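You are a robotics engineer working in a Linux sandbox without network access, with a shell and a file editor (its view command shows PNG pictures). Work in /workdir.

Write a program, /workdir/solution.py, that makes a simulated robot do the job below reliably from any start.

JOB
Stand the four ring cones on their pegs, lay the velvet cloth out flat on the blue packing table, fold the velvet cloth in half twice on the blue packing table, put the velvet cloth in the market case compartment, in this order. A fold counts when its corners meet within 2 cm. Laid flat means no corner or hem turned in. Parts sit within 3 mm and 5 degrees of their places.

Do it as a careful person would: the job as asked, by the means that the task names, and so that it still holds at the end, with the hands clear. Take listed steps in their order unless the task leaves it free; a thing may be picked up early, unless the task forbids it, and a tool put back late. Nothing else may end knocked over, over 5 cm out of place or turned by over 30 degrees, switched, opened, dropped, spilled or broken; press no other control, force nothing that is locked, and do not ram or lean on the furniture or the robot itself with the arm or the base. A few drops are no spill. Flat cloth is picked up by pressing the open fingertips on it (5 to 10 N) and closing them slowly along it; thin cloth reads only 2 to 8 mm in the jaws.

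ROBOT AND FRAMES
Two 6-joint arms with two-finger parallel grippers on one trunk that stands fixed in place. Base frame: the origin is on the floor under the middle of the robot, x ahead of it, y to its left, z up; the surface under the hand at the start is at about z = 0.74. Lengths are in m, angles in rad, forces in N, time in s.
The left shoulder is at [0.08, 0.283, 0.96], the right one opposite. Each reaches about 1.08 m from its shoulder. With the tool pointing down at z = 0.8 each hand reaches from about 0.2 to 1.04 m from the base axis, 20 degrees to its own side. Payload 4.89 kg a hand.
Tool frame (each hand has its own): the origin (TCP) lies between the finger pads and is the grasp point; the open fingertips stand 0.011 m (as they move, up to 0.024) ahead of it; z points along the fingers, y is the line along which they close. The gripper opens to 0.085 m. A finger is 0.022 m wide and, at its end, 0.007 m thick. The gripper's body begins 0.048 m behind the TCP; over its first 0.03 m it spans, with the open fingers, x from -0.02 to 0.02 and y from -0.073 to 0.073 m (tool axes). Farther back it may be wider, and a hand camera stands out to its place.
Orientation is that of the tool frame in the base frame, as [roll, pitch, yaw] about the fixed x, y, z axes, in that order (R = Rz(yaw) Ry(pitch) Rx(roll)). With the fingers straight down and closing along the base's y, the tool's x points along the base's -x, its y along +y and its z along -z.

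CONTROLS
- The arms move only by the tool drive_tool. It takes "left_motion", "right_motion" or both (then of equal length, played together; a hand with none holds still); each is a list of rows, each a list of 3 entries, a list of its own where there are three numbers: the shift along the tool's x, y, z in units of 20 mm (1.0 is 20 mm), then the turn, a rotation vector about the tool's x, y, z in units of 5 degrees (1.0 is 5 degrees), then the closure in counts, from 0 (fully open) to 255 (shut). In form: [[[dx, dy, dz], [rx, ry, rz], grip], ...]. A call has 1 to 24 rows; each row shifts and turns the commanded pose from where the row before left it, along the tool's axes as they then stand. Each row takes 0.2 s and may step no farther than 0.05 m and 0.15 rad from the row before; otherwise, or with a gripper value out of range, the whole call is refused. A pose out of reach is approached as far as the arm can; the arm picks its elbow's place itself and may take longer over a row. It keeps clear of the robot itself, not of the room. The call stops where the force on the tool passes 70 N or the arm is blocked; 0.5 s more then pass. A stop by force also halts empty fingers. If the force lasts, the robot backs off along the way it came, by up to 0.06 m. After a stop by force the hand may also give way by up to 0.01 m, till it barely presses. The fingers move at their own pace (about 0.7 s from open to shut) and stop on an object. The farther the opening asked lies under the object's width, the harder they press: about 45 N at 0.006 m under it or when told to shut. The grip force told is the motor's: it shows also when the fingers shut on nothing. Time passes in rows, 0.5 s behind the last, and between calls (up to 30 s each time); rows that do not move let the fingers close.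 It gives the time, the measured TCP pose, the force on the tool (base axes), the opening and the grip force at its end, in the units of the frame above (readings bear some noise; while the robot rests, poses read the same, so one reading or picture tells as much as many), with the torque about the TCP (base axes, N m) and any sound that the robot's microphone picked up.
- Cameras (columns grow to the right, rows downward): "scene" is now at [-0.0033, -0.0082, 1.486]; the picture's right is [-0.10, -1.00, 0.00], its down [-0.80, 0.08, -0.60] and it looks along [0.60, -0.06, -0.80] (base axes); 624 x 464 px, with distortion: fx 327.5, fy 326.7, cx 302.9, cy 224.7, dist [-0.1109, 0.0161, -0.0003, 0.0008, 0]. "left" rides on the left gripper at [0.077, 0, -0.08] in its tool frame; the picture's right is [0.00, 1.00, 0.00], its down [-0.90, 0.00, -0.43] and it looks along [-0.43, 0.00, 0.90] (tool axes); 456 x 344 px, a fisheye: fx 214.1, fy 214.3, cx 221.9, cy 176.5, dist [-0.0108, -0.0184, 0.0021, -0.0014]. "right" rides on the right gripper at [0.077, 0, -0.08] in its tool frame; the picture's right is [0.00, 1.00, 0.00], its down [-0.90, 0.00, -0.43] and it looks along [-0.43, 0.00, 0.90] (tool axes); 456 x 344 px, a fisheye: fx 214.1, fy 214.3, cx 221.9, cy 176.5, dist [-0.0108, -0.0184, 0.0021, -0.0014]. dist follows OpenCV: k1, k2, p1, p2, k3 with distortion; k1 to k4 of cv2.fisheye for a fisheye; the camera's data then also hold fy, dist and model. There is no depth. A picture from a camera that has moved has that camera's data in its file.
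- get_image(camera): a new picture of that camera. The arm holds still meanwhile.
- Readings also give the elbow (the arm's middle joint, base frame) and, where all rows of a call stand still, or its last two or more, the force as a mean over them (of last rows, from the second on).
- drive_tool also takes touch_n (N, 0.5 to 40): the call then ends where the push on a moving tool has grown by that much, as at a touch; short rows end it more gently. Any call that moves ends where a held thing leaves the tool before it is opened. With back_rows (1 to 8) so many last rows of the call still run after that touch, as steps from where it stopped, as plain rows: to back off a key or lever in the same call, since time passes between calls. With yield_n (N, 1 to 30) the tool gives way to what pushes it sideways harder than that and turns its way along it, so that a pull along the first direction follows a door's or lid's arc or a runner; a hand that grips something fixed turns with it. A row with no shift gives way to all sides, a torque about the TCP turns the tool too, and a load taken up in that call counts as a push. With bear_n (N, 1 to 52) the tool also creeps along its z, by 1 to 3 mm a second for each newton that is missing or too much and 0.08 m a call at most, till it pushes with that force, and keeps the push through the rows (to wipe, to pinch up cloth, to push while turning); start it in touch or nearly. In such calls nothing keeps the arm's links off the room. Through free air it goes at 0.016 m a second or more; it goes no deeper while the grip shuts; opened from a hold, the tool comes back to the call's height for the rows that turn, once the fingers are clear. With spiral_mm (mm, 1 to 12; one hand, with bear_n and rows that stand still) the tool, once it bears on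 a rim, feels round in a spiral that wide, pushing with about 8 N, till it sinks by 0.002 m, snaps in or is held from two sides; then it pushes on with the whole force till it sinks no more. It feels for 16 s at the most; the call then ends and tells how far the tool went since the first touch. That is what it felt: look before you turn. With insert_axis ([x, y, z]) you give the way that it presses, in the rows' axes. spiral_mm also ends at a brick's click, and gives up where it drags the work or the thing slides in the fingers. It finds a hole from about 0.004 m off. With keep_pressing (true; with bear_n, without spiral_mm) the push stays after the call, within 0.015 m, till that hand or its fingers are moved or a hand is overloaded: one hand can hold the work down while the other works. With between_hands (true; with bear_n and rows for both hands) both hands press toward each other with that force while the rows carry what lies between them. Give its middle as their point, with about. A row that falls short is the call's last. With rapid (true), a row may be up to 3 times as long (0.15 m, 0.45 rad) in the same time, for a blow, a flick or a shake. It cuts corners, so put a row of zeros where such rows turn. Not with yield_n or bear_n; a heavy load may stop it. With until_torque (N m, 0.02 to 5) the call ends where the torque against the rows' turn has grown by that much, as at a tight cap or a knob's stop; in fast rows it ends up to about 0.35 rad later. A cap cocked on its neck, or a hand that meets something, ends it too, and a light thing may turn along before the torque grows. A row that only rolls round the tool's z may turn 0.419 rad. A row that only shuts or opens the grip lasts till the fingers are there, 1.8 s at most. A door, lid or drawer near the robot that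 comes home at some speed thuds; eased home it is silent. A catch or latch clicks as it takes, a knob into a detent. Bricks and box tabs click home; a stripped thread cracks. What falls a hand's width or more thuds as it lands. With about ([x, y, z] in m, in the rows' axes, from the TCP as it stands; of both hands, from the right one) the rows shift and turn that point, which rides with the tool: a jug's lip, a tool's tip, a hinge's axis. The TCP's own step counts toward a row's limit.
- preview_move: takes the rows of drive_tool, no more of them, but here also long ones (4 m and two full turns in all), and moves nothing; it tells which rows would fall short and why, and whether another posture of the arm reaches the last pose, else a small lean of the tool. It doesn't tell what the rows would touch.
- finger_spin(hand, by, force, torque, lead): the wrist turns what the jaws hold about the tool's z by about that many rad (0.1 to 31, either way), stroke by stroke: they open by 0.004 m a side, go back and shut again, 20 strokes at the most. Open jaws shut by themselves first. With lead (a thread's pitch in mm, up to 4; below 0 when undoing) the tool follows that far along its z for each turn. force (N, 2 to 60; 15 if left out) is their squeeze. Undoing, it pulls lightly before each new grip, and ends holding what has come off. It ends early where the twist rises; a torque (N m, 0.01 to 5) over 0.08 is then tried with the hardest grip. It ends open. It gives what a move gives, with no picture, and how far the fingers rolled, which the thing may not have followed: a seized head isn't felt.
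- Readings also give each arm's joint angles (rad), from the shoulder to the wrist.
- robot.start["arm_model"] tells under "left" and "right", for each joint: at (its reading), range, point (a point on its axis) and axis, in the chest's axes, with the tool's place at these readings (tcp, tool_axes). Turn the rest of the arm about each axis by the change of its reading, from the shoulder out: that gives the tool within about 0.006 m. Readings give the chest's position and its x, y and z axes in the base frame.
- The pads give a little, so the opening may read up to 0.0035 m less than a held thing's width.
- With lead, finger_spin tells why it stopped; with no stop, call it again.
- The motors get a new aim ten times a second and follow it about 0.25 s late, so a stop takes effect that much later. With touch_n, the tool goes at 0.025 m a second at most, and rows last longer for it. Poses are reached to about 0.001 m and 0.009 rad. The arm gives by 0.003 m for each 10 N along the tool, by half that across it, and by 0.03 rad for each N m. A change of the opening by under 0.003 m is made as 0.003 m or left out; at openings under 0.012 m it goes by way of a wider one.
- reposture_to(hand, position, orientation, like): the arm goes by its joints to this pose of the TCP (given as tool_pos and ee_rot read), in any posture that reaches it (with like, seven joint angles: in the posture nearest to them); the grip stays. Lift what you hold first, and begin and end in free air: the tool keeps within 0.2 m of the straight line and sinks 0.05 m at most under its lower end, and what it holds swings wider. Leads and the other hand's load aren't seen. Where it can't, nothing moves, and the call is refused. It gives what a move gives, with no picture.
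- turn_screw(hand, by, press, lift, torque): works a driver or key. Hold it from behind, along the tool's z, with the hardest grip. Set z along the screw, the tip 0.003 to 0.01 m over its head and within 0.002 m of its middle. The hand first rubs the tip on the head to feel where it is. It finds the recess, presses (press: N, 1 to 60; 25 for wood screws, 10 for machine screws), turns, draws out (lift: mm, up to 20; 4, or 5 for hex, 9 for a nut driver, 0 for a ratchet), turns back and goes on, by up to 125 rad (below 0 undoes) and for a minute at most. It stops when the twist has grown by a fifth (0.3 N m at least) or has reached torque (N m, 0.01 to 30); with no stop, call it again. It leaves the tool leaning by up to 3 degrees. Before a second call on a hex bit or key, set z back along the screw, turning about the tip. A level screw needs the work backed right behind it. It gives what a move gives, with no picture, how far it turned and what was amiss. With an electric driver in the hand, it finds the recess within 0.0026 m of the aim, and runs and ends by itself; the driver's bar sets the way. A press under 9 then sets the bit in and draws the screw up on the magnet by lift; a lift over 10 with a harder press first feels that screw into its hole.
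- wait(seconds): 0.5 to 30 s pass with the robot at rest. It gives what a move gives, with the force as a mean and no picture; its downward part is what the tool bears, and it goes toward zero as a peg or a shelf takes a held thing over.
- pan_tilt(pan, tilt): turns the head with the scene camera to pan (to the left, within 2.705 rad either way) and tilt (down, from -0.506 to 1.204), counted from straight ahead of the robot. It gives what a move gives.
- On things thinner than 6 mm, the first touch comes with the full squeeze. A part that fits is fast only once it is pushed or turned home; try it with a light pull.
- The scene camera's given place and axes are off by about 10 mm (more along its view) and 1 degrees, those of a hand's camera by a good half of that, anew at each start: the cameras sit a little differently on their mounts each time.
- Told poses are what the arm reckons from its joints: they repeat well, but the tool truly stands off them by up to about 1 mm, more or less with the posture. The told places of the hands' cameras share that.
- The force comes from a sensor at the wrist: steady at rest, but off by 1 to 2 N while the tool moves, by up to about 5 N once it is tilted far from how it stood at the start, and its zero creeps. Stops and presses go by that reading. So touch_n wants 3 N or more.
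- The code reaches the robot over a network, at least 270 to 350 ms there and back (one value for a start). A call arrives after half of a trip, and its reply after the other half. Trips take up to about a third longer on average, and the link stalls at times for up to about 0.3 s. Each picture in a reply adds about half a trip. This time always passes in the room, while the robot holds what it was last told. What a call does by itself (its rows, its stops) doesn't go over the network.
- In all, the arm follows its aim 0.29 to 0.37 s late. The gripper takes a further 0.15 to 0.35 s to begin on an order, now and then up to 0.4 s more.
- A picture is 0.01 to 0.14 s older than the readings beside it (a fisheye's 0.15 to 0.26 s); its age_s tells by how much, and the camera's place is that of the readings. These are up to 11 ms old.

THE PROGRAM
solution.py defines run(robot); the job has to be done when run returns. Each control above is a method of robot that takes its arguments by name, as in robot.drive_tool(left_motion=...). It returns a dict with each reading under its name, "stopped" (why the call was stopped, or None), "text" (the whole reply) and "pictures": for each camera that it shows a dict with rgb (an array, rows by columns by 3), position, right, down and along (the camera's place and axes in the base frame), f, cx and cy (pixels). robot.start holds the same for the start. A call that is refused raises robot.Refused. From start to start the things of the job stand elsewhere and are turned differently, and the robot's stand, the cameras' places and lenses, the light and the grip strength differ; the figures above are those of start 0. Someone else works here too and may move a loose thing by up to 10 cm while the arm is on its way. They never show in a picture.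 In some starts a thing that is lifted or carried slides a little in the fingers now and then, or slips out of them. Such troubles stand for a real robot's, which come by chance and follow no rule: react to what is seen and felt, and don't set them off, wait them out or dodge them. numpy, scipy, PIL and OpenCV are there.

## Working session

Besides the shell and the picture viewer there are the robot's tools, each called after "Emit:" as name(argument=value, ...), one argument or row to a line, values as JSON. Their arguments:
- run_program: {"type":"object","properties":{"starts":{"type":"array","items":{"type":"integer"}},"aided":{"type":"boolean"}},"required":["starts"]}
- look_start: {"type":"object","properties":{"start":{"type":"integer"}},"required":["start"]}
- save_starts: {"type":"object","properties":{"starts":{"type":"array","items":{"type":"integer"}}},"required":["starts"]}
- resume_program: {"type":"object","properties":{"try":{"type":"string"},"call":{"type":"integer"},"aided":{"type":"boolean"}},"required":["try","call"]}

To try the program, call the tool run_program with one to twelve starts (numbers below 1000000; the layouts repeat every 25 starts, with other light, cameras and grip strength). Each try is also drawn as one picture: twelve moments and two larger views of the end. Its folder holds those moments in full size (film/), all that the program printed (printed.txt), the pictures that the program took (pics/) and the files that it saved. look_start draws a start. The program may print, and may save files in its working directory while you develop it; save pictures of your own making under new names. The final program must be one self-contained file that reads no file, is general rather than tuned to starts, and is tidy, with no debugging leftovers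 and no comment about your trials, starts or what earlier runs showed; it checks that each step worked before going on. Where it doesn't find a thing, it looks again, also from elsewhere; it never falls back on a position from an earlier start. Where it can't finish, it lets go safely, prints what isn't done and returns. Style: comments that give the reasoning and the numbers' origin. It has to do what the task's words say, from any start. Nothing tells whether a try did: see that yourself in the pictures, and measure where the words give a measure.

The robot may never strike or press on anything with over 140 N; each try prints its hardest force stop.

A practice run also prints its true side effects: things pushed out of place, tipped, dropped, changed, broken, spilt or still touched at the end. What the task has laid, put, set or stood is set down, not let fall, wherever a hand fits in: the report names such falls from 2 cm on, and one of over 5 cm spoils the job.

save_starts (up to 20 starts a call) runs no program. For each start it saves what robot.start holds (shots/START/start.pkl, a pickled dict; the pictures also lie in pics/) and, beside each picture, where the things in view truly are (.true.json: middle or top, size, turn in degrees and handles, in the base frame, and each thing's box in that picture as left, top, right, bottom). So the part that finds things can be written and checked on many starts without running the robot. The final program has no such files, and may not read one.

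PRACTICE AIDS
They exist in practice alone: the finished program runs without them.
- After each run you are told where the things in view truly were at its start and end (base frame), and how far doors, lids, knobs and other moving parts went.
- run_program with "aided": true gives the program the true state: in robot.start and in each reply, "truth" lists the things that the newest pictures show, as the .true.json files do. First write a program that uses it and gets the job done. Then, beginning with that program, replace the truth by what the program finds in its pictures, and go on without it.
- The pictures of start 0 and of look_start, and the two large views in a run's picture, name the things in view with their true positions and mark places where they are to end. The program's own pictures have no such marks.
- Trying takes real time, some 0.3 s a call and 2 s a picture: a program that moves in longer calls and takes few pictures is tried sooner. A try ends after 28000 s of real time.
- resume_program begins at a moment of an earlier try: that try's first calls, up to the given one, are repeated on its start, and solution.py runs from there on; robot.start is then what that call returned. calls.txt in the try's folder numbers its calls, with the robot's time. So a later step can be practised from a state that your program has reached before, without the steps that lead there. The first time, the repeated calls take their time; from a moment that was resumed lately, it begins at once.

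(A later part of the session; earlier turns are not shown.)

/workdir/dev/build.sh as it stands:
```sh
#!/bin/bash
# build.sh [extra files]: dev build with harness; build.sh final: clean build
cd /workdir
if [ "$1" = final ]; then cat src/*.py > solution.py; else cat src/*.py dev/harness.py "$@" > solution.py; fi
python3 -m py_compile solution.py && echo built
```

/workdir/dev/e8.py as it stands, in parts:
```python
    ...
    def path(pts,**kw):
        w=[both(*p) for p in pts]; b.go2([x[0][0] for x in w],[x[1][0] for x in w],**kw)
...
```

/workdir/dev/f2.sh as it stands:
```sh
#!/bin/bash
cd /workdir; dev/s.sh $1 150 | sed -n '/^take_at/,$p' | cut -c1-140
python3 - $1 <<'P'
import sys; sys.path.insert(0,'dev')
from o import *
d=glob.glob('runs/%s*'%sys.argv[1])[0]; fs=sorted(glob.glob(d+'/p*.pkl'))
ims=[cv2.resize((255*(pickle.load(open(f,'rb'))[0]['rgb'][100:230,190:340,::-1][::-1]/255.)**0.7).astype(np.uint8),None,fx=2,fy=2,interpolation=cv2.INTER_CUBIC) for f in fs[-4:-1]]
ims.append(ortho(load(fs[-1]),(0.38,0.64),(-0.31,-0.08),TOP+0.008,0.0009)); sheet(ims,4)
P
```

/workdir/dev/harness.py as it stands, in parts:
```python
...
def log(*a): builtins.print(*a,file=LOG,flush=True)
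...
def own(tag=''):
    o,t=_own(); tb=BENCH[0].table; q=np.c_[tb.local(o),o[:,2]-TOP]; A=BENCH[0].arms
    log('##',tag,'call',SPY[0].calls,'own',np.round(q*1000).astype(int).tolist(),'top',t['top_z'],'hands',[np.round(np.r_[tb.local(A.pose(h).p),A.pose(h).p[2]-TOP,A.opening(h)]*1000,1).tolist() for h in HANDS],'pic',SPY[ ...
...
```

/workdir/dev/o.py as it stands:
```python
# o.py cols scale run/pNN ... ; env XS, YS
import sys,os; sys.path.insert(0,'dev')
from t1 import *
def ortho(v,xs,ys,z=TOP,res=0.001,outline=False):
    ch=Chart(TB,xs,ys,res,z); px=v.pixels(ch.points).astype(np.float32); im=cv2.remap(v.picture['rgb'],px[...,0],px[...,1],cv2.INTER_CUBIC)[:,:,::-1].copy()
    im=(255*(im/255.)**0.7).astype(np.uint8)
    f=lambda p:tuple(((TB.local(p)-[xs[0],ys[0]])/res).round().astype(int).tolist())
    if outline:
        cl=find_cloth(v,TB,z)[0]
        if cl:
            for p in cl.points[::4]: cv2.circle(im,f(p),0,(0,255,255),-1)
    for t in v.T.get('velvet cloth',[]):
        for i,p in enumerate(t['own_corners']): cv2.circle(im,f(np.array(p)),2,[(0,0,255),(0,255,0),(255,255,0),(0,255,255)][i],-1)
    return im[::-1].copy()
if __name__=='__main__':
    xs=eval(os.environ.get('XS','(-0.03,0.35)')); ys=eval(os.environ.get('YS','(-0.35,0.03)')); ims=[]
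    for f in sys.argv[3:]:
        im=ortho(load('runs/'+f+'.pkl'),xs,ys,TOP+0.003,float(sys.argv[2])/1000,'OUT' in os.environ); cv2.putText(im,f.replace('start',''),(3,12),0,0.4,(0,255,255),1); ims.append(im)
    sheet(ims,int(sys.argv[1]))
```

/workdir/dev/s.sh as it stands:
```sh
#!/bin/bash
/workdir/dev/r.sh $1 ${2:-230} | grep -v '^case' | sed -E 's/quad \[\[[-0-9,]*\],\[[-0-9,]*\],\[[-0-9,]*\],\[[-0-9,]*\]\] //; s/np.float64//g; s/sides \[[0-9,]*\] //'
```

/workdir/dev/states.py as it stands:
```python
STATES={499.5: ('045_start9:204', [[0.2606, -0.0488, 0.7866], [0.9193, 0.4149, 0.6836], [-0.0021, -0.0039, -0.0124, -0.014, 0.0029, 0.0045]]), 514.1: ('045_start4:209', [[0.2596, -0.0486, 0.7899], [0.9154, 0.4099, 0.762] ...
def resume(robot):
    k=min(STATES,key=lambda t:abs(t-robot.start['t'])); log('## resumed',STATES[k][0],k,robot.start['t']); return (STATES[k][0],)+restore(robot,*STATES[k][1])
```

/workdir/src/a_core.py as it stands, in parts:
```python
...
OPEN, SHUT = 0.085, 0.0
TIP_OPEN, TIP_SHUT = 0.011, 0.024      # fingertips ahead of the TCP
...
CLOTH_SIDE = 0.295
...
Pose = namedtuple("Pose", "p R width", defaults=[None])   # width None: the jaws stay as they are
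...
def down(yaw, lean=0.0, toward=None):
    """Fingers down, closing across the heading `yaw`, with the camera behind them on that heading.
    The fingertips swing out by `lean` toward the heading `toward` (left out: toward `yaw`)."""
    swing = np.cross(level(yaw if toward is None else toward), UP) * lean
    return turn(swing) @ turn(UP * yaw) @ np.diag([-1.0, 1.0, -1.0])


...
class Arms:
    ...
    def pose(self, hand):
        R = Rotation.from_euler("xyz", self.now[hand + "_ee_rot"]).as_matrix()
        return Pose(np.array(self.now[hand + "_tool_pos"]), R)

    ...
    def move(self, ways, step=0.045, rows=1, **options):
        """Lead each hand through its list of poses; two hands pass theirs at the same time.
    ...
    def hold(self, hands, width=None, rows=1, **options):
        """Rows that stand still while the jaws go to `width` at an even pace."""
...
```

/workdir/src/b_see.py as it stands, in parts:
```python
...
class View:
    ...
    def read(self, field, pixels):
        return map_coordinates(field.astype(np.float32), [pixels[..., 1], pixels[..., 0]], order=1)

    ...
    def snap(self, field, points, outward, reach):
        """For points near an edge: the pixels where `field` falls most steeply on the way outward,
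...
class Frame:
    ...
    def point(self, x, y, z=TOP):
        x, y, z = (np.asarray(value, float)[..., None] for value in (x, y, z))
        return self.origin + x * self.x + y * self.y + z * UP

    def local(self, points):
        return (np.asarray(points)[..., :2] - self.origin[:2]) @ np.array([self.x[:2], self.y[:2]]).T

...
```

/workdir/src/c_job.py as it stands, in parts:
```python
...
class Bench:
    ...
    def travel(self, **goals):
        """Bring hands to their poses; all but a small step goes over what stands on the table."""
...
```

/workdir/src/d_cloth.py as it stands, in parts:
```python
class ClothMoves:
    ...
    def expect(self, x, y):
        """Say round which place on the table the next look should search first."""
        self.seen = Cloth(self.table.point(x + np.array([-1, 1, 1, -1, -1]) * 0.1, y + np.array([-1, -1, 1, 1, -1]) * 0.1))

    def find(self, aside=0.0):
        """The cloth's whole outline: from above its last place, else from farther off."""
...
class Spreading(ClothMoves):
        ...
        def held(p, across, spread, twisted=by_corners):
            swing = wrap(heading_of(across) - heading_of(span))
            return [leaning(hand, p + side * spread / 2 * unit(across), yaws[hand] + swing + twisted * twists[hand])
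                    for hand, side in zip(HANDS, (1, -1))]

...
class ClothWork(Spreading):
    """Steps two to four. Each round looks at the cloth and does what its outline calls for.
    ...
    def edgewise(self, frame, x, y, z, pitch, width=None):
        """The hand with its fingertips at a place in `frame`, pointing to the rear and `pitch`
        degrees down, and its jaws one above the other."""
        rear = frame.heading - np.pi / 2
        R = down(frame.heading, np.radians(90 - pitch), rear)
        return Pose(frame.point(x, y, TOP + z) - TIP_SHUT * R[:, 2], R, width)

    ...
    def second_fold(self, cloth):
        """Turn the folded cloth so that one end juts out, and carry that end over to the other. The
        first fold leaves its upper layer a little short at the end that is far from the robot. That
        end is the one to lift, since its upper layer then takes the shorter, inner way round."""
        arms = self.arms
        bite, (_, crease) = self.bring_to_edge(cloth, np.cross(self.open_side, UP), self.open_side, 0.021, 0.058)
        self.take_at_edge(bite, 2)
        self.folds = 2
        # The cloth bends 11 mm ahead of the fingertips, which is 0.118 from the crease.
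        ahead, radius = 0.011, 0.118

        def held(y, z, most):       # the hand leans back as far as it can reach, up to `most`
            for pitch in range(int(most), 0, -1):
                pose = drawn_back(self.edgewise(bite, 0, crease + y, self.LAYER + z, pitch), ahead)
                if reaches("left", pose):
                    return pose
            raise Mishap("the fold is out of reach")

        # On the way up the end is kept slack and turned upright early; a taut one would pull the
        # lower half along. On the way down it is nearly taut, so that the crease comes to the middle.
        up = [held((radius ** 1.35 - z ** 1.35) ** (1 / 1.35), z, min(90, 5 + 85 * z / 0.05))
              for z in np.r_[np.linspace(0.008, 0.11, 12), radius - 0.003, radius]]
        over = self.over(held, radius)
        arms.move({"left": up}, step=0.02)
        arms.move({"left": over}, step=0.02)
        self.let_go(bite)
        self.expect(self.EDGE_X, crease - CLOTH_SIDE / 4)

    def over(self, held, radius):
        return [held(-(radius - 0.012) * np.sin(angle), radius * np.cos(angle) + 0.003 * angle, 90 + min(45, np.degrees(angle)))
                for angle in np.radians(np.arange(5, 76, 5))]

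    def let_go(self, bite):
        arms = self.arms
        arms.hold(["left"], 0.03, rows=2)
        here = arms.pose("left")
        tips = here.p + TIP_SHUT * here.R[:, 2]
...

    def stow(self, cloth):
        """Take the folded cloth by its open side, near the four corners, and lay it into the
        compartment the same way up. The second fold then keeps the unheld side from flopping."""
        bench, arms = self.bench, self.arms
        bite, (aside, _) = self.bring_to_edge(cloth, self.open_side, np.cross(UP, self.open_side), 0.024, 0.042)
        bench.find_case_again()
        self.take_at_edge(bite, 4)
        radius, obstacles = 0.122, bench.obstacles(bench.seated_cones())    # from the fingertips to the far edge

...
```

```bash
cd /workdir && cat > dev/x13.py <<'E'
P=dict(path=[(0,118),(-30,105),(-112,8)],open=0.024,wipe=0.013,back=0.04)
def over(s,held,radius):
    pts=np.array(P['path'])/1000; pts=np.vstack([np.linspace(a,b,int(np.linalg.norm(b-a)/0.01)+2)[1:] for a,b in zip(pts,pts[1:])])
    out=[held(y,z,90+min(45,np.degrees(np.arctan2(-y,z)))) for y,z in pts]
    k=np.argmax(pts[:,1]<0.04); s.rest=out[k:]
    return out[:k]
def let_go(s,bite):
    A=s.arms; snap('right'); own('mid'); A.move({'left':s.rest},step=0.02)
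    snap('right'); own('held'); log('## pitch',np.degrees(np.arccos(-A.pose('left').R[2,2]))+90)
    A.hold(['left'],P['open'],rows=2); own('ajar')
    here=A.pose('left'); tips=here.p+TIP_SHUT*here.R[:,2]; y=bite.local(tips)[1]-P['back']
    A.move({'left':[s.edgewise(bite,0,y,P['wipe'],95)]},step=0.008); snap('right'); own('out')
    A.move({'left':[s.edgewise(bite,0,y,0.08,90)]},step=0.02)
ClothWork.let_go=let_go; ClothWork.over=over
def dev_run(robot):
    tag,b,A,w=resume(robot); T=b.table
    w.folds=1; w.open_side=-T.x; w.expect(0.51,-0.12)
    R=down(T.heading,0.7); b.travel(right=Pose(T.point(0.27,-0.26,0.87),R,OPEN))
    w.second_fold(w.find()); w.find()
E
dev/build.sh dev/states.py dev/x13.py; grep -n "def drawn_back" -A4 src/*.py
```

```text
built
src/cc_cones.py:12:def drawn_back(pose, by):
src/cc_cones.py-13-    return pose._replace(p=pose.p - by * pose.R[:, 2])
src/cc_cones.py-14-
src/cc_cones.py-15-
src/cc_cones.py-16-class ConeWork:
```

Emit:
resume_program(
  try="045_start9",
  call=190,
  aided=true,
)

```text
start 9: the program ran to its end; ended at 511 s after 21 calls; force stops 0; side effects: none; picture: runs/051_start9/film.png
truly, at the start (base frame, m): market case middle [0.61, 0.112, 0.756], turned -140.0 degrees; ring cone middle [0.88, 0.115, 0.786], turned 136.0 degrees; ring cone middle [0.836, 0.069, 0.786], turned 136.0 degrees; ring cone middle [0.791, 0.023, 0.786], turned 136.0 degrees; ring cone middle [0.747, -0.023, 0.786], turned 136.0 degrees; velvet cloth middle [0.949, 0.301, 0.755], its own corners [[0.97, 0.364, 0.741], [0.883, 0.323, 0.741], [0.879, 0.163, 0.741], [1.029, 0.34, 0.741]], 35% lying open; blue packing table top [0.902, 0.23, 0.74], turned 135.0 degrees; market case compartment top [0.58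, 0.087, 0.746], turned -140.0 degrees; grey cone board middle [0.814, 0.046, 0.743], turned -134.0 degrees
truly, at the end (base frame, m): market case middle [0.92, 0.417, 0.756], turned -141.0 degrees; ring cone middle [0.946, 0.539, 0.786], turned 176.0 degrees; ring cone middle [0.979, 0.499, 0.786], turned 136.0 degrees; ring cone middle [1.012, 0.459, 0.786], turned 135.0 degrees; ring cone middle [1.045, 0.418, 0.786], turned 136.0 degrees; velvet cloth middle [0.755, 0.174, 0.744], its own corners [[0.746, 0.081, 0.75], [0.754, 0.073, 0.742], [0.757, 0.07, 0.746], [0.745, 0.081, 0.746]], 27% lying open; blue packing table top [0.902, 0.23, 0.74], turned 135.0 degrees; market case compartment top [0.889, 0.392, 0.746], turned -141.0 degrees; grey cone board middle [0.814, 0.046, 0.743], turned -134.0 degrees
```

```bash
cd /workdir && dev/f2.sh 051
```

```text
take_at_edge 10 [[443,29,-3],[435,-263,2],[435,-268,6],[441,24,9]] open 0.52 top 0.749 o2.5 g44 o85.3 g0
mid 13 [[440,-217,66],[435,-263,2],[435,-268,6],[454,-231,33]] top 0.812 hands [[494.6,-221.6,76.3,2.5]] pic 3
held 15 [[438,-247,32],[435,-263,2],[435,-268,5],[441,-253,6]] top 0.777 hands [[493.3,-250.8,41.5,2.5]] pic 4
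pitch 120.91638170695981
ajar 16 [[438,-253,12],[435,-263,2],[435,-268,4],[437,-253,6]] top 0.764 hands [[493.3,-250.7,41.4,24.5]] pic 4
out 18 [[435,-252,10],[435,-263,2],[435,-268,6],[434,-251,6]] top 0.763 hands [[492.4,-279.7,36.7,24.5]] pic 5
second_fold 19 [[435,-252,10],[435,-263,2],[435,-268,6],[434,-251,6]] open 0.27 top 0.763 GAP3d 16 level 16
find 21 [[435,-252,10],[435,-263,2],[435,-268,6],[434,-251,6]] open 0.27 top 0.763 sides [148,149,1
real 111 t 510.0
```

View /workdir/view/a.png

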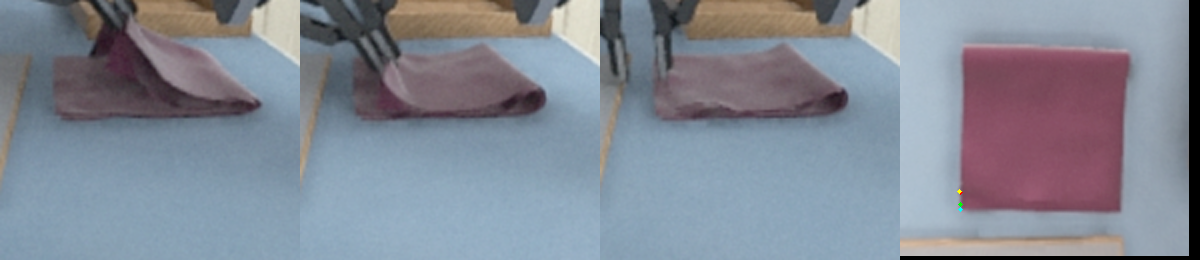

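```bash
cd /workdir && sed -i 's/(-112,8)\]/(-124,8)]/' dev/x13.py && dev/build.sh dev/states.py dev/x13.py
```

```text
built
```

Emit:
resume_program(
  try="045_start9",
  call=190,
  aided=true,
)

```text
start 9: the program ran to its end; ended at 510 s after 21 calls; force stops 0; side effects: none; picture: runs/052_start9/film.png
truly, at the start (base frame, m): market case middle [0.61, 0.112, 0.756], turned -140.0 degrees; ring cone middle [0.88, 0.115, 0.786], turned 136.0 degrees; ring cone middle [0.836, 0.069, 0.786], turned 136.0 degrees; ring cone middle [0.791, 0.023, 0.786], turned 136.0 degrees; ring cone middle [0.747, -0.023, 0.786], turned 136.0 degrees; velvet cloth middle [0.949, 0.301, 0.755], its own corners [[0.97, 0.364, 0.741], [0.883, 0.323, 0.741], [0.879, 0.163, 0.741], [1.029, 0.34, 0.741]], 35% lying open; blue packing table top [0.902, 0.23, 0.74], turned 135.0 degrees; market case compartment top [0.58, 0.087, 0.746], turned -140.0 degrees; grey cone board middle [0.814, 0.046, 0.743], turned -134.0 degrees
truly, at the end (base frame, m): market case middle [0.92, 0.417, 0.756], turned -141.0 degrees; ring cone middle [0.946, 0.539, 0.786], turned 176.0 degrees; ring cone middle [0.979, 0.499, 0.786], turned 136.0 degrees; ring cone middle [1.012, 0.459, 0.786], turned 135.0 degrees; ring cone middle [1.045, 0.418, 0.786], turned 136.0 degrees; velvet cloth middle [0.759, 0.17, 0.744], its own corners [[0.756, 0.074, 0.75], [0.754, 0.073, 0.742], [0.757, 0.07, 0.743], [0.753, 0.074, 0.745]], 26% lying open; blue packing table top [0.902, 0.23, 0.74], turned 135.0 degrees; market case compartment top [0.889, 0.392, 0.746], turned -141.0 degrees; grey cone board middle [0.814, 0.046, 0.743], turned -134.0 degrees
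```

```bash
cd /workdir && dev/f2.sh 052
```

```text
take_at_edge 10 [[442,29,-3],[435,-263,2],[435,-268,6],[441,24,9]] open 0.52 top 0.749 o2.5 g44 o85.3 g0
mid 13 [[438,-227,64],[435,-263,2],[435,-268,6],[449,-241,34]] top 0.81 hands [[494.4,-230.3,75.1,2.5]] pic 3
held 15 [[439,-259,31],[435,-263,2],[435,-268,6],[440,-263,7]] top 0.776 hands [[494.1,-260.7,40.9,2.5]] pic 4
pitch 117.9956442138034
ajar 16 [[438,-265,13],[435,-263,2],[435,-268,4],[438,-263,5]] top 0.764 hands [[494.1,-260.5,41.0,24.5]] pic 4
out 18 [[437,-264,10],[435,-263,2],[435,-268,3],[435,-262,5]] top 0.764 hands [[492.6,-291.6,37.1,24.5]] pic 5
second_fold 19 [[437,-264,10],[435,-263,2],[435,-268,3],[435,-262,5]] open 0.26 top 0.764 GAP3d 8 level 6
find 21 [[437,-264,10],[435,-263,2],[435,-268,3],[435,-262,5]] open 0.26 top 0.764 sides [148,144,1
real 114 t 509.7
```

View /workdir/view/a.png

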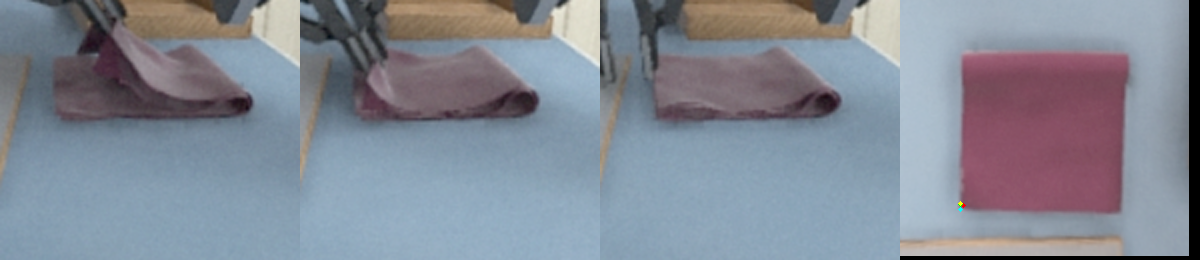

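```bash
cd /workdir
cat dev/ed.py; python3 - <<'P'
import sys; sys.path.insert(0,'dev')
from ed import Ed
s=open('src/d_cloth.py').read()
a=s.index("        # On the way up the end is kept slack"); b=s.index("    def stow(self")
s=s[:a]+'''        # On the way up the end is kept slack and turned upright early; a taut one would pull the
        # lower half along. It comes down in a straight line, so that the upper half is drawn out
        # over the lower one. From a round arc its sides would land first, and too far in.
        up = [held((radius ** 1.35 - z ** 1.35) ** (1 / 1.35), z, min(90, 5 + 85 * z / 0.05))
              for z in np.r_[np.linspace(0.008, 0.11, 12), radius - 0.003, radius]]
        bends = [(0.0, radius), (-0.03, 0.105), (-0.124, 0.008)]
        over = [held(y, z, 90 + min(45, np.degrees(np.arctan2(-y, z))))
                for y, z in np.vstack([np.linspace(*bends[:2], 5)[1:], np.linspace(*bends[1:], 15)[1:]])]
        arms.move({"left": up}, step=0.02)
        arms.move({"left": over}, step=0.02)
        # As the hand leaves to the rear, its upper finger brushes the end down.
        arms.hold(["left"], 0.024, rows=2)
        y = crease - 0.158
        arms.move({"left": [self.edgewise(bite, 0, y, 0.013, 95)]}, step=0.008)
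        arms.move({"left": [self.edgewise(bite, 0, y, 0.08, 90)]}, step=0.02)
        self.expect(self.EDGE_X, crease - CLOTH_SIDE / 4)

'''+s[b:]
open('src/d_cloth.py','w').write(s)
P
cat src/cc_cones.py
```

```text
class Ed:
    def __init__(s,p): s.p='/workdir/src/'+p; s.s=open(s.p).read()
    def __call__(s,a,b):
        assert s.s.count(a)==1,(a,s.s.count(a)); s.s=s.s.replace(a,b); open(s.p,'w').write(s.s); return s


# `pose` is where the open hand goes; `held` is the same with the cone midway between the jaws.
Grip = namedtuple("Grip", "pose held across")


def worth(room):
    """More than 12 mm of room is of no use; less than the pictures' 3 mm of error is a risk."""
    return 0.3 * min(room, 0.012) + 3 * min(room - 0.003, 0.0)


def drawn_back(pose, by):
    return pose._replace(p=pose.p - by * pose.R[:, 2])


class ConeWork:
    """Step one: the four cones onto the pegs."""
    # Where on a cone the pads may begin, and its width there; then the gaps between the open jaws
    # and the cone. The last number of each is its cost, in the units of worth().
    ZONES = ((0.012, 0.030, 0.0), (0.0355, 0.024, 0.004), (0.050, 0.0166, 0.006))
    GAPS = ((0.008, 0.008, 0.0), (0.004, 0.004, 0.002), (0.001, 0.008, 0.005), (0.008, 0.001, 0.005),
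            (-0.002, 0.011, 0.011), (0.011, -0.002, 0.011))     # a finger may edge the cone off a wall
    APPROACH = 0.08          # from this far back the fingertips are above all cones
    ATTEMPTS = 40
    SLIDE = 0.022            # a cone may slide 20 mm down in the jaws before their opening tells

    def __init__(self, bench):
        self.bench, self.arms = bench, bench.arms
        self.failed = []     # the poses of grips that came to nothing

    def run(self):
        for attempt in range(self.ATTEMPTS):
            try:
                filled, empty, loose = self.survey()
                if not empty:
                    return
                # Clear the case first, and leave fallen and awkward cones till there is more room round
                # them. Of the rest, the cone at the bay's end leaves the others out of its way.
                cone = max(loose, key=lambda cone: (-(self.failures(cone) // 3), self.bench.in_case(cone.foot),
                                                    cone.axis[2] == 1, cone.foot @ self.bench.case.x))
                others = filled + [other for other in loose if other is not cone]
                if cone.axis[2] < 1 or self.failures(cone):
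                    cone = self.look_closely(cone, others, attempt)
                if cone.axis[2] == 1:
                    self.put_on_peg(cone, empty[0], others)
                elif not self.roll_clear(cone, others):
                    self.stand_up(cone, others)
            except Mishap as mishap:
                print("cones, trying again:", mishap)
                self.bench.free_hands()
        raise Unfinished("not all cones are on their pegs")

    def failures(self, cone):
        return sum(np.linalg.norm((pose.p - cone.foot - 0.03 * cone.axis)[:2]) < 0.04 for pose in self.failed)

    def survey(self):
        """The cones that sit on pegs, the empty pegs, and the cones found elsewhere."""
        bench = self.bench
        views = [bench.find_case_again()]
        x = bench.table.local(bench.case.origin)[0]
        finder = ConeFinder(views, bench.table)
        pegs = peg_places(bench.case)
        seated = [finder.seated(peg) for peg in pegs]
        filled = [Cone(peg, UP) for peg, taken in zip(pegs, seated) if taken]
        empty = [peg for peg, taken in zip(pegs, seated) if not taken]
        if not empty:
            return filled, empty, []
        for places in ([(x, -0.3)], [(x - 0.25, -0.1), (x - 0.25, -0.3)], [(x + 0.3, -0.05), (x + 0.25, -0.25)],
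                       [(x + 0.1, -0.1), (x - 0.1, -0.1)]):
            views += [bench.look_from_front(*place, 0.3) for place in places]
            finder = ConeFinder(views[-2:], bench.table)
            for cone in filled:
                finder.claim(cone)
            loose = finder.loose(len(empty))
            if loose:
                return filled, empty, loose
        raise Mishap("a cone wasn't found")

    def look_closely(self, cone, others, attempt):
        """A cone's attitude from three near views, other ones each time. Its height shows only
        between views that lie on both sides of it."""
        middle, table = cone.foot + 0.02 * cone.axis, self.bench.table
        eyes = [table.local(middle + 0.02 * table.y + 0.045 * level(attempt + np.radians(angle))) for angle in (0, 120, 240)]
        finder = ConeFinder([self.bench.look_from_front(*eye, 0.22) for eye in eyes], table)
        for other in others:
            finder.claim(other)
        near = finder.fit(middle, np.radians(10), cone)
        if finder.support(near)[0] < 0.45:
            raise Mishap("a cone is no longer where it was")
        return near

    def attitudes(self, cone):
        """The hand's attitudes that close across the cone and lean by 42 degrees at most, with their
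        costs. A fallen cone can be stood up at once if the hand comes from its tip's side, within 60
        degrees, with the camera on that side too."""
        upright = cone.axis[2] == 1
        side = unit(cone_circles(cone)[0, 0] - cone.foot)
        for roll, swing in itertools.product(range(0, 360, 10), range(-40, 41, 4) if upright else range(-174, 180, 12)):
            y = turn(cone.axis * np.radians(roll)) @ side
            z = turn(y * np.radians(swing)) @ -cone.axis
            R = np.column_stack([np.cross(y, z), y, z])
            lean = np.arccos(min(1.0, -z[2]))
            cost = 0.001 * (1 + R[:, 0] @ self.bench.case.y) + (0.03 if upright else 0.003) * lean
            if lean < np.radians(42):
                yield cost + 0.007 * (not self.can_raise(cone, R)), R

    @staticmethod
    def can_raise(cone, R):
        return -R[:, 2] @ cone.axis > (0.49 if R[:, 0] @ cone.axis > 0 else 0.75)

    def obstacles(self, middle, others):
        """All that a hand on the cone at `middle` must avoid; a peg inside the cone isn't in its way."""
        balls = self.bench.obstacles(others)
        return balls[np.linalg.norm(balls[:, :3] - middle, axis=1) > CONE_RADIUS - 0.002]

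    def best_grip(self, cone, others):
        obstacles = self.obstacles(cone.foot + 0.02 * cone.axis, others)
        floor = max(TOP, cone_circles(cone)[..., 2].min())
        options = [(cost + zone[2] + gaps[2], R, zone, gaps) for cost, R in self.attitudes(cone)
                   for zone in self.ZONES for gaps in self.GAPS]
        best, best_score = None, -np.inf
        for cost, R, (begin, across, _), (one, other, _) in sorted(options, key=lambda option: option[0]):
            if worth(1.0) - cost < best_score:
                break
            # The fingertips pass the cone's axis by 12 mm, as far as the floor lets them.
            along = begin + 0.012 * abs(R[:, 2] @ cone.axis) + FINGER_HALF_WIDTH * abs(R[:, 0] @ cone.axis)
            tips, width = cone.foot + along * cone.axis + 0.012 * R[:, 2], across + one + other
            lowest = tips[2] - FINGER_HALF_WIDTH * abs(R[2, 0]) - (width / 2 + 0.007) * abs(R[2, 1])
            short = max(0.0, floor + 0.002 - lowest) / -R[2, 2]
            held = drawn_back(Pose(tips, R, width), TIP_SHUT + short)
            pose = held._replace(p=held.p + (one - other) / 2 * R[:, 1])
            if short > 0.009 or not reaches("left", raised(pose, 0.11)) or not reaches("left", pose):
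                continue
            alike = sum(np.linalg.norm(pose.p - old.p) < 0.012 and abs(R[:, 1] @ old.R[:, 1]) > 0.9 for old in self.failed)
            room = min(clearance(drawn_back(pose, back), obstacles) for back in (0.0, 0.02, 0.045))
            score = worth(room) - cost - 0.5 * short - 0.012 * alike
            if score > best_score:
                best, best_score = Grip(pose, held, across), score
        if best is None:
            raise Unfinished("a cone is out of reach")
        return best

    def best_place(self, cone, grip, middles, rise, others):
        """The hand's pose that brings the middle of the cone's thick part to one of `middles`, with
        its axis at the angle `rise` above the level."""
        obstacles = self.obstacles(middles[0], others)
        across = grip.held.R[:, 1]
        held = np.column_stack([cone.axis, across, np.cross(cone.axis, across)])
        options = []
        for middle, heading, side in itertools.product(middles, np.radians(np.arange(0, 360, 10)), (1, -1)):
            axis, y = np.cos(rise) * level(heading) + np.sin(rise) * UP, side * level(heading + np.pi / 2)
            Q = np.column_stack([axis, y, np.cross(axis, y)]) @ held.T
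            pose = Pose(middle + Q @ (grip.held.p - cone.foot - 0.02 * cone.axis), Q @ grip.held.R, grip.across + 0.012)
            if pose.R[2, 2] < -0.4 and all(reaches("left", raised(pose, up)) for up in (0.0, 0.12)):
                turned = np.linalg.norm(attitude("left", pose) - attitude("left", grip.held))
                # Leaning across the arm's plane keeps the wrist's joints off the table.
                options.append((worth(clearance(pose, obstacles)) - 0.01 * pose.R[2, 2] - 0.0003 * turned
                                - 0.003 * abs(pose.R[:, 2] @ level(azimuth("left", pose)))
                                - 0.002 * axis @ self.bench.case.x, pose))
        if not options:
            self.failed.append(grip.pose)
            raise Mishap("the cone can't be set down from this grip")
        return max(options, key=lambda option: option[0])[1]

    def take(self, grip):
        """Come down on a cone by feel, close, and make sure that it is in the jaws."""
        arms = self.arms
        arms.move({"left": [drawn_back(grip.pose, self.APPROACH - 0.01)]})
        touched = arms.move({"left": [grip.pose]}, step=0.01, touch_n=6)
        if np.linalg.norm(arms.pose("left").p - grip.pose.p) < 0.006:
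            arms.move({"left": [drawn_back(arms.pose("left"), 0.002 if touched else 0.0)._replace(width=grip.across)]})
            arms.hold(["left"], SHUT)
            if abs(arms.opening("left") - grip.across) < (0.004 if grip.across > 0.025 else 0.008):
                return
            arms.hold(["left"], grip.pose.width)
        self.failed.append(grip.pose)
        arms.move({"left": [drawn_back(grip.pose, self.APPROACH)]}, step=0.02)
        raise Mishap("the jaws didn't get round a cone")

    def put_down(self, place):
        """Lower by feel from above `place`, and let go slowly."""
        self.arms.move({"left": [raised(place, -0.008)._replace(width=None)]}, step=0.005, touch_n=3)
        self.arms.hold(["left"], place.width, rows=4)
        self.arms.move({"left": [drawn_back(self.arms.pose("left"), self.APPROACH)]}, step=0.02)

    @staticmethod
    def crowded(route, others, near):
        points = np.vstack([np.linspace(a, b, 30) for a, b in zip(route, route[1:])])
        return any(np.linalg.norm((points - other.foot)[:, :2], axis=1).min() < near for other in others)

    def put_on_peg(self, cone, peg, others):
        bench, arms = self.bench, self.arms
        grip = self.best_grip(cone, others)
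        seat = self.best_place(cone, grip, [peg + 0.02 * UP], np.pi / 2, others)
        bench.travel(left=drawn_back(grip.pose, self.APPROACH))
        finder = ConeFinder([bench.picture()], bench.table)
        near = finder.upright(cone.foot)
        if np.linalg.norm(near.foot - cone.foot) > 0.01 or finder.support(near)[0] < 0.5:
            self.failed.append(grip.pose)
            raise Mishap("a cone is no longer where it was")
        grip = Grip(*(pose._replace(p=pose.p + near.foot - cone.foot) for pose in grip[:2]), grip.across)
        self.take(grip)

        # Low over the case's walls, so that a cone that slips has only a short fall, and into the
        # bay from the compartment, clear of the cones that are there.
        before = seat._replace(p=seat.p - 0.065 * bench.case.x)
        over = BOARD_HEIGHT + CONE_HEIGHT if self.crowded([grip.pose.p, before.p, seat.p], others, 0.046) else CASE_HEIGHT

        def carry(*poses):
            slid = 0.014 * (arms.opening("left") < grip.across - 0.004)
            z = TOP + over + self.SLIDE + slid + grip.held.p[2] - cone.foot[2]
            arms.move({"left": [Pose(at_height(pose.p, z), pose.R) for pose in poses]}, step=0.03)
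            return slid

        carry(grip.pose)
        carry(grip.pose, before)
        if bench.case_is_in_place():
            slid = carry(before, seat)
            if self.seat(seat, PEG_HEIGHT + self.SLIDE + slid):
                arms.hold(["left"], seat.width)
                arms.move({"left": [drawn_back(arms.pose("left"), self.APPROACH)]}, step=0.03)
                return
            carry(seat)
        carry(before, grip.pose)
        self.put_down(grip.pose)
        raise Mishap("a cone didn't find its peg")

    def seat(self, seat, above):
        """Lower by feel, push gently so that the peg's point guides the cone, and only then feel
        round. A cone can only have slid down in the jaws, so at full depth it is on its peg."""
        arms = self.arms
        upward = seat.R.T @ UP

        def is_down():
            return arms.pose("left").p[2] < seat.p[2] + 0.006

        # The jaws centre the cone along their own line; across it the pictures' error remains.
        for aside in (0.0, 0.003, -0.003):
            goal = Pose(seat.p + aside * unit(at_height(seat.R[:, 0], 0)), seat.R)
            arms.move({"left": [Pose(at_height(p, seat.p[2] + above), seat.R) for p in (arms.pose("left").p, goal.p)]})
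            arms.move({"left": [raised(goal, -0.003)]}, step=0.005, touch_n=4)
            if not is_down():
                arms.hold(["left"], rows=12, bear_n=6, insert_axis=(-upward).tolist())
            if is_down():
                return True
            felt = arms.hold(["left"], rows=3, bear_n=8, spiral_mm=4, insert_axis=(-upward).tolist())
            if is_down() or "sank" in (felt or ""):
                return True
        return False

    def roll_clear(self, cone, others):
        """Roll a lying cone away from what leaves no room for a finger beside it; returns whether it
        did. It goes half as far as the fingertips on it, and so stays behind on their 22 mm of width."""
        middle, side = cone.foot + 0.016 * cone.axis, unit(np.cross(UP, cone.axis))
        balls = self.obstacles(middle, others)

        def room(shift):
            thick = middle + shift * side + np.array([[-0.012], [0.0], [0.012]]) * cone.axis
            return np.min(np.linalg.norm((thick[:, None] - balls[:, :3])[..., :2], axis=2) - balls[:, 3]) - CONE_RADIUS

        way = max((1, -1), key=lambda way: room(way * 0.01))
        if abs(cone.axis[2]) > 0.3 or room(0.0) > 0.012 or room(way * 0.01) < room(0.0) + 0.005:
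            return False
        behind = np.clip(room(0.0), 0.0, 0.007)
        start = middle - behind * way * side + (CONE_RADIUS + TIP_SHUT) * UP
        options = [leaning("left", start, heading_of(side) + half_turn, SHUT) for half_turn in (0, np.pi)]
        pose = max(options, key=lambda pose: worth(clearance(raised(pose, 0.004), balls)) - 0.01 * pose.R[2, 2])
        self.bench.travel(left=raised(pose, 0.06))
        self.arms.move({"left": [raised(pose, -0.008)]}, step=0.008, touch_n=3)
        here = self.arms.pose("left")
        self.arms.hold(["left"], rows=4, bear_n=4)
        self.arms.move({"left": [Pose(at_height(here.p + 2 * (0.009 + behind) * way * side, self.arms.pose("left").p[2]),
                                      here.R)]}, step=0.004, bear_n=4)
        self.arms.lift(["left"], 0.06, step=0.02)
        return True

    def stand_up(self, cone, others):
        """Bring a fallen cone into the empty compartment, whose walls keep it from rolling away.
        Stand it up there if the grip allows; else lay it down, to be taken anew."""
        bench, arms = self.bench, self.arms
        grip = self.best_grip(cone, others)
        # The last 8 degrees are left to the cone, which rights itself from 30.
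        rise, height = (np.radians(82), 0.022) if self.can_raise(cone, grip.pose.R) else (0.0, CONE_RADIUS)
        spots = [bench.case.point(COMPARTMENT_X + x, y, TOP + WALL + height) for x in (-0.02, 0.02) for y in (0, -0.04, 0.04)]
        spots = [spot for spot in spots if not self.crowded([spot, spot], others, 0.06)] or spots
        place = self.best_place(cone, grip, spots, rise, others)
        bench.travel(left=drawn_back(grip.pose, self.APPROACH))
        self.take(grip)
        over = BOARD_HEIGHT + CONE_HEIGHT if self.crowded([grip.pose.p, place.p], others, 0.09) else CASE_HEIGHT
        z = TOP + over + 0.07           # the cone's far end swings this far below the hand at most
        arms.move({"left": [Pose(at_height(pose.p, z), pose.R) for pose in (grip.pose, place)]
                   + [raised(place, self.SLIDE)._replace(width=None)]}, step=0.03)
        self.put_down(place)
```

```bash
cd /workdir && dev/build.sh && cat dev/s.sh dev/r.sh
```

```text
built
#!/bin/bash
/workdir/dev/r.sh $1 ${2:-230} | grep -v '^case' | sed -E 's/quad \[\[[-0-9,]*\],\[[-0-9,]*\],\[[-0-9,]*\],\[[-0-9,]*\]\] //; s/np.float64//g; s/sides \[[0-9,]*\] //'
#!/bin/bash
grep '^##' /workdir/runs/$1*/log.txt | sed 's/^## //; s/, /,/g; s/,\[[-0-9.,]*\]\] pic/] pic/; s/ own / /; s/call //' | cut -c1-${2:-170}
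```

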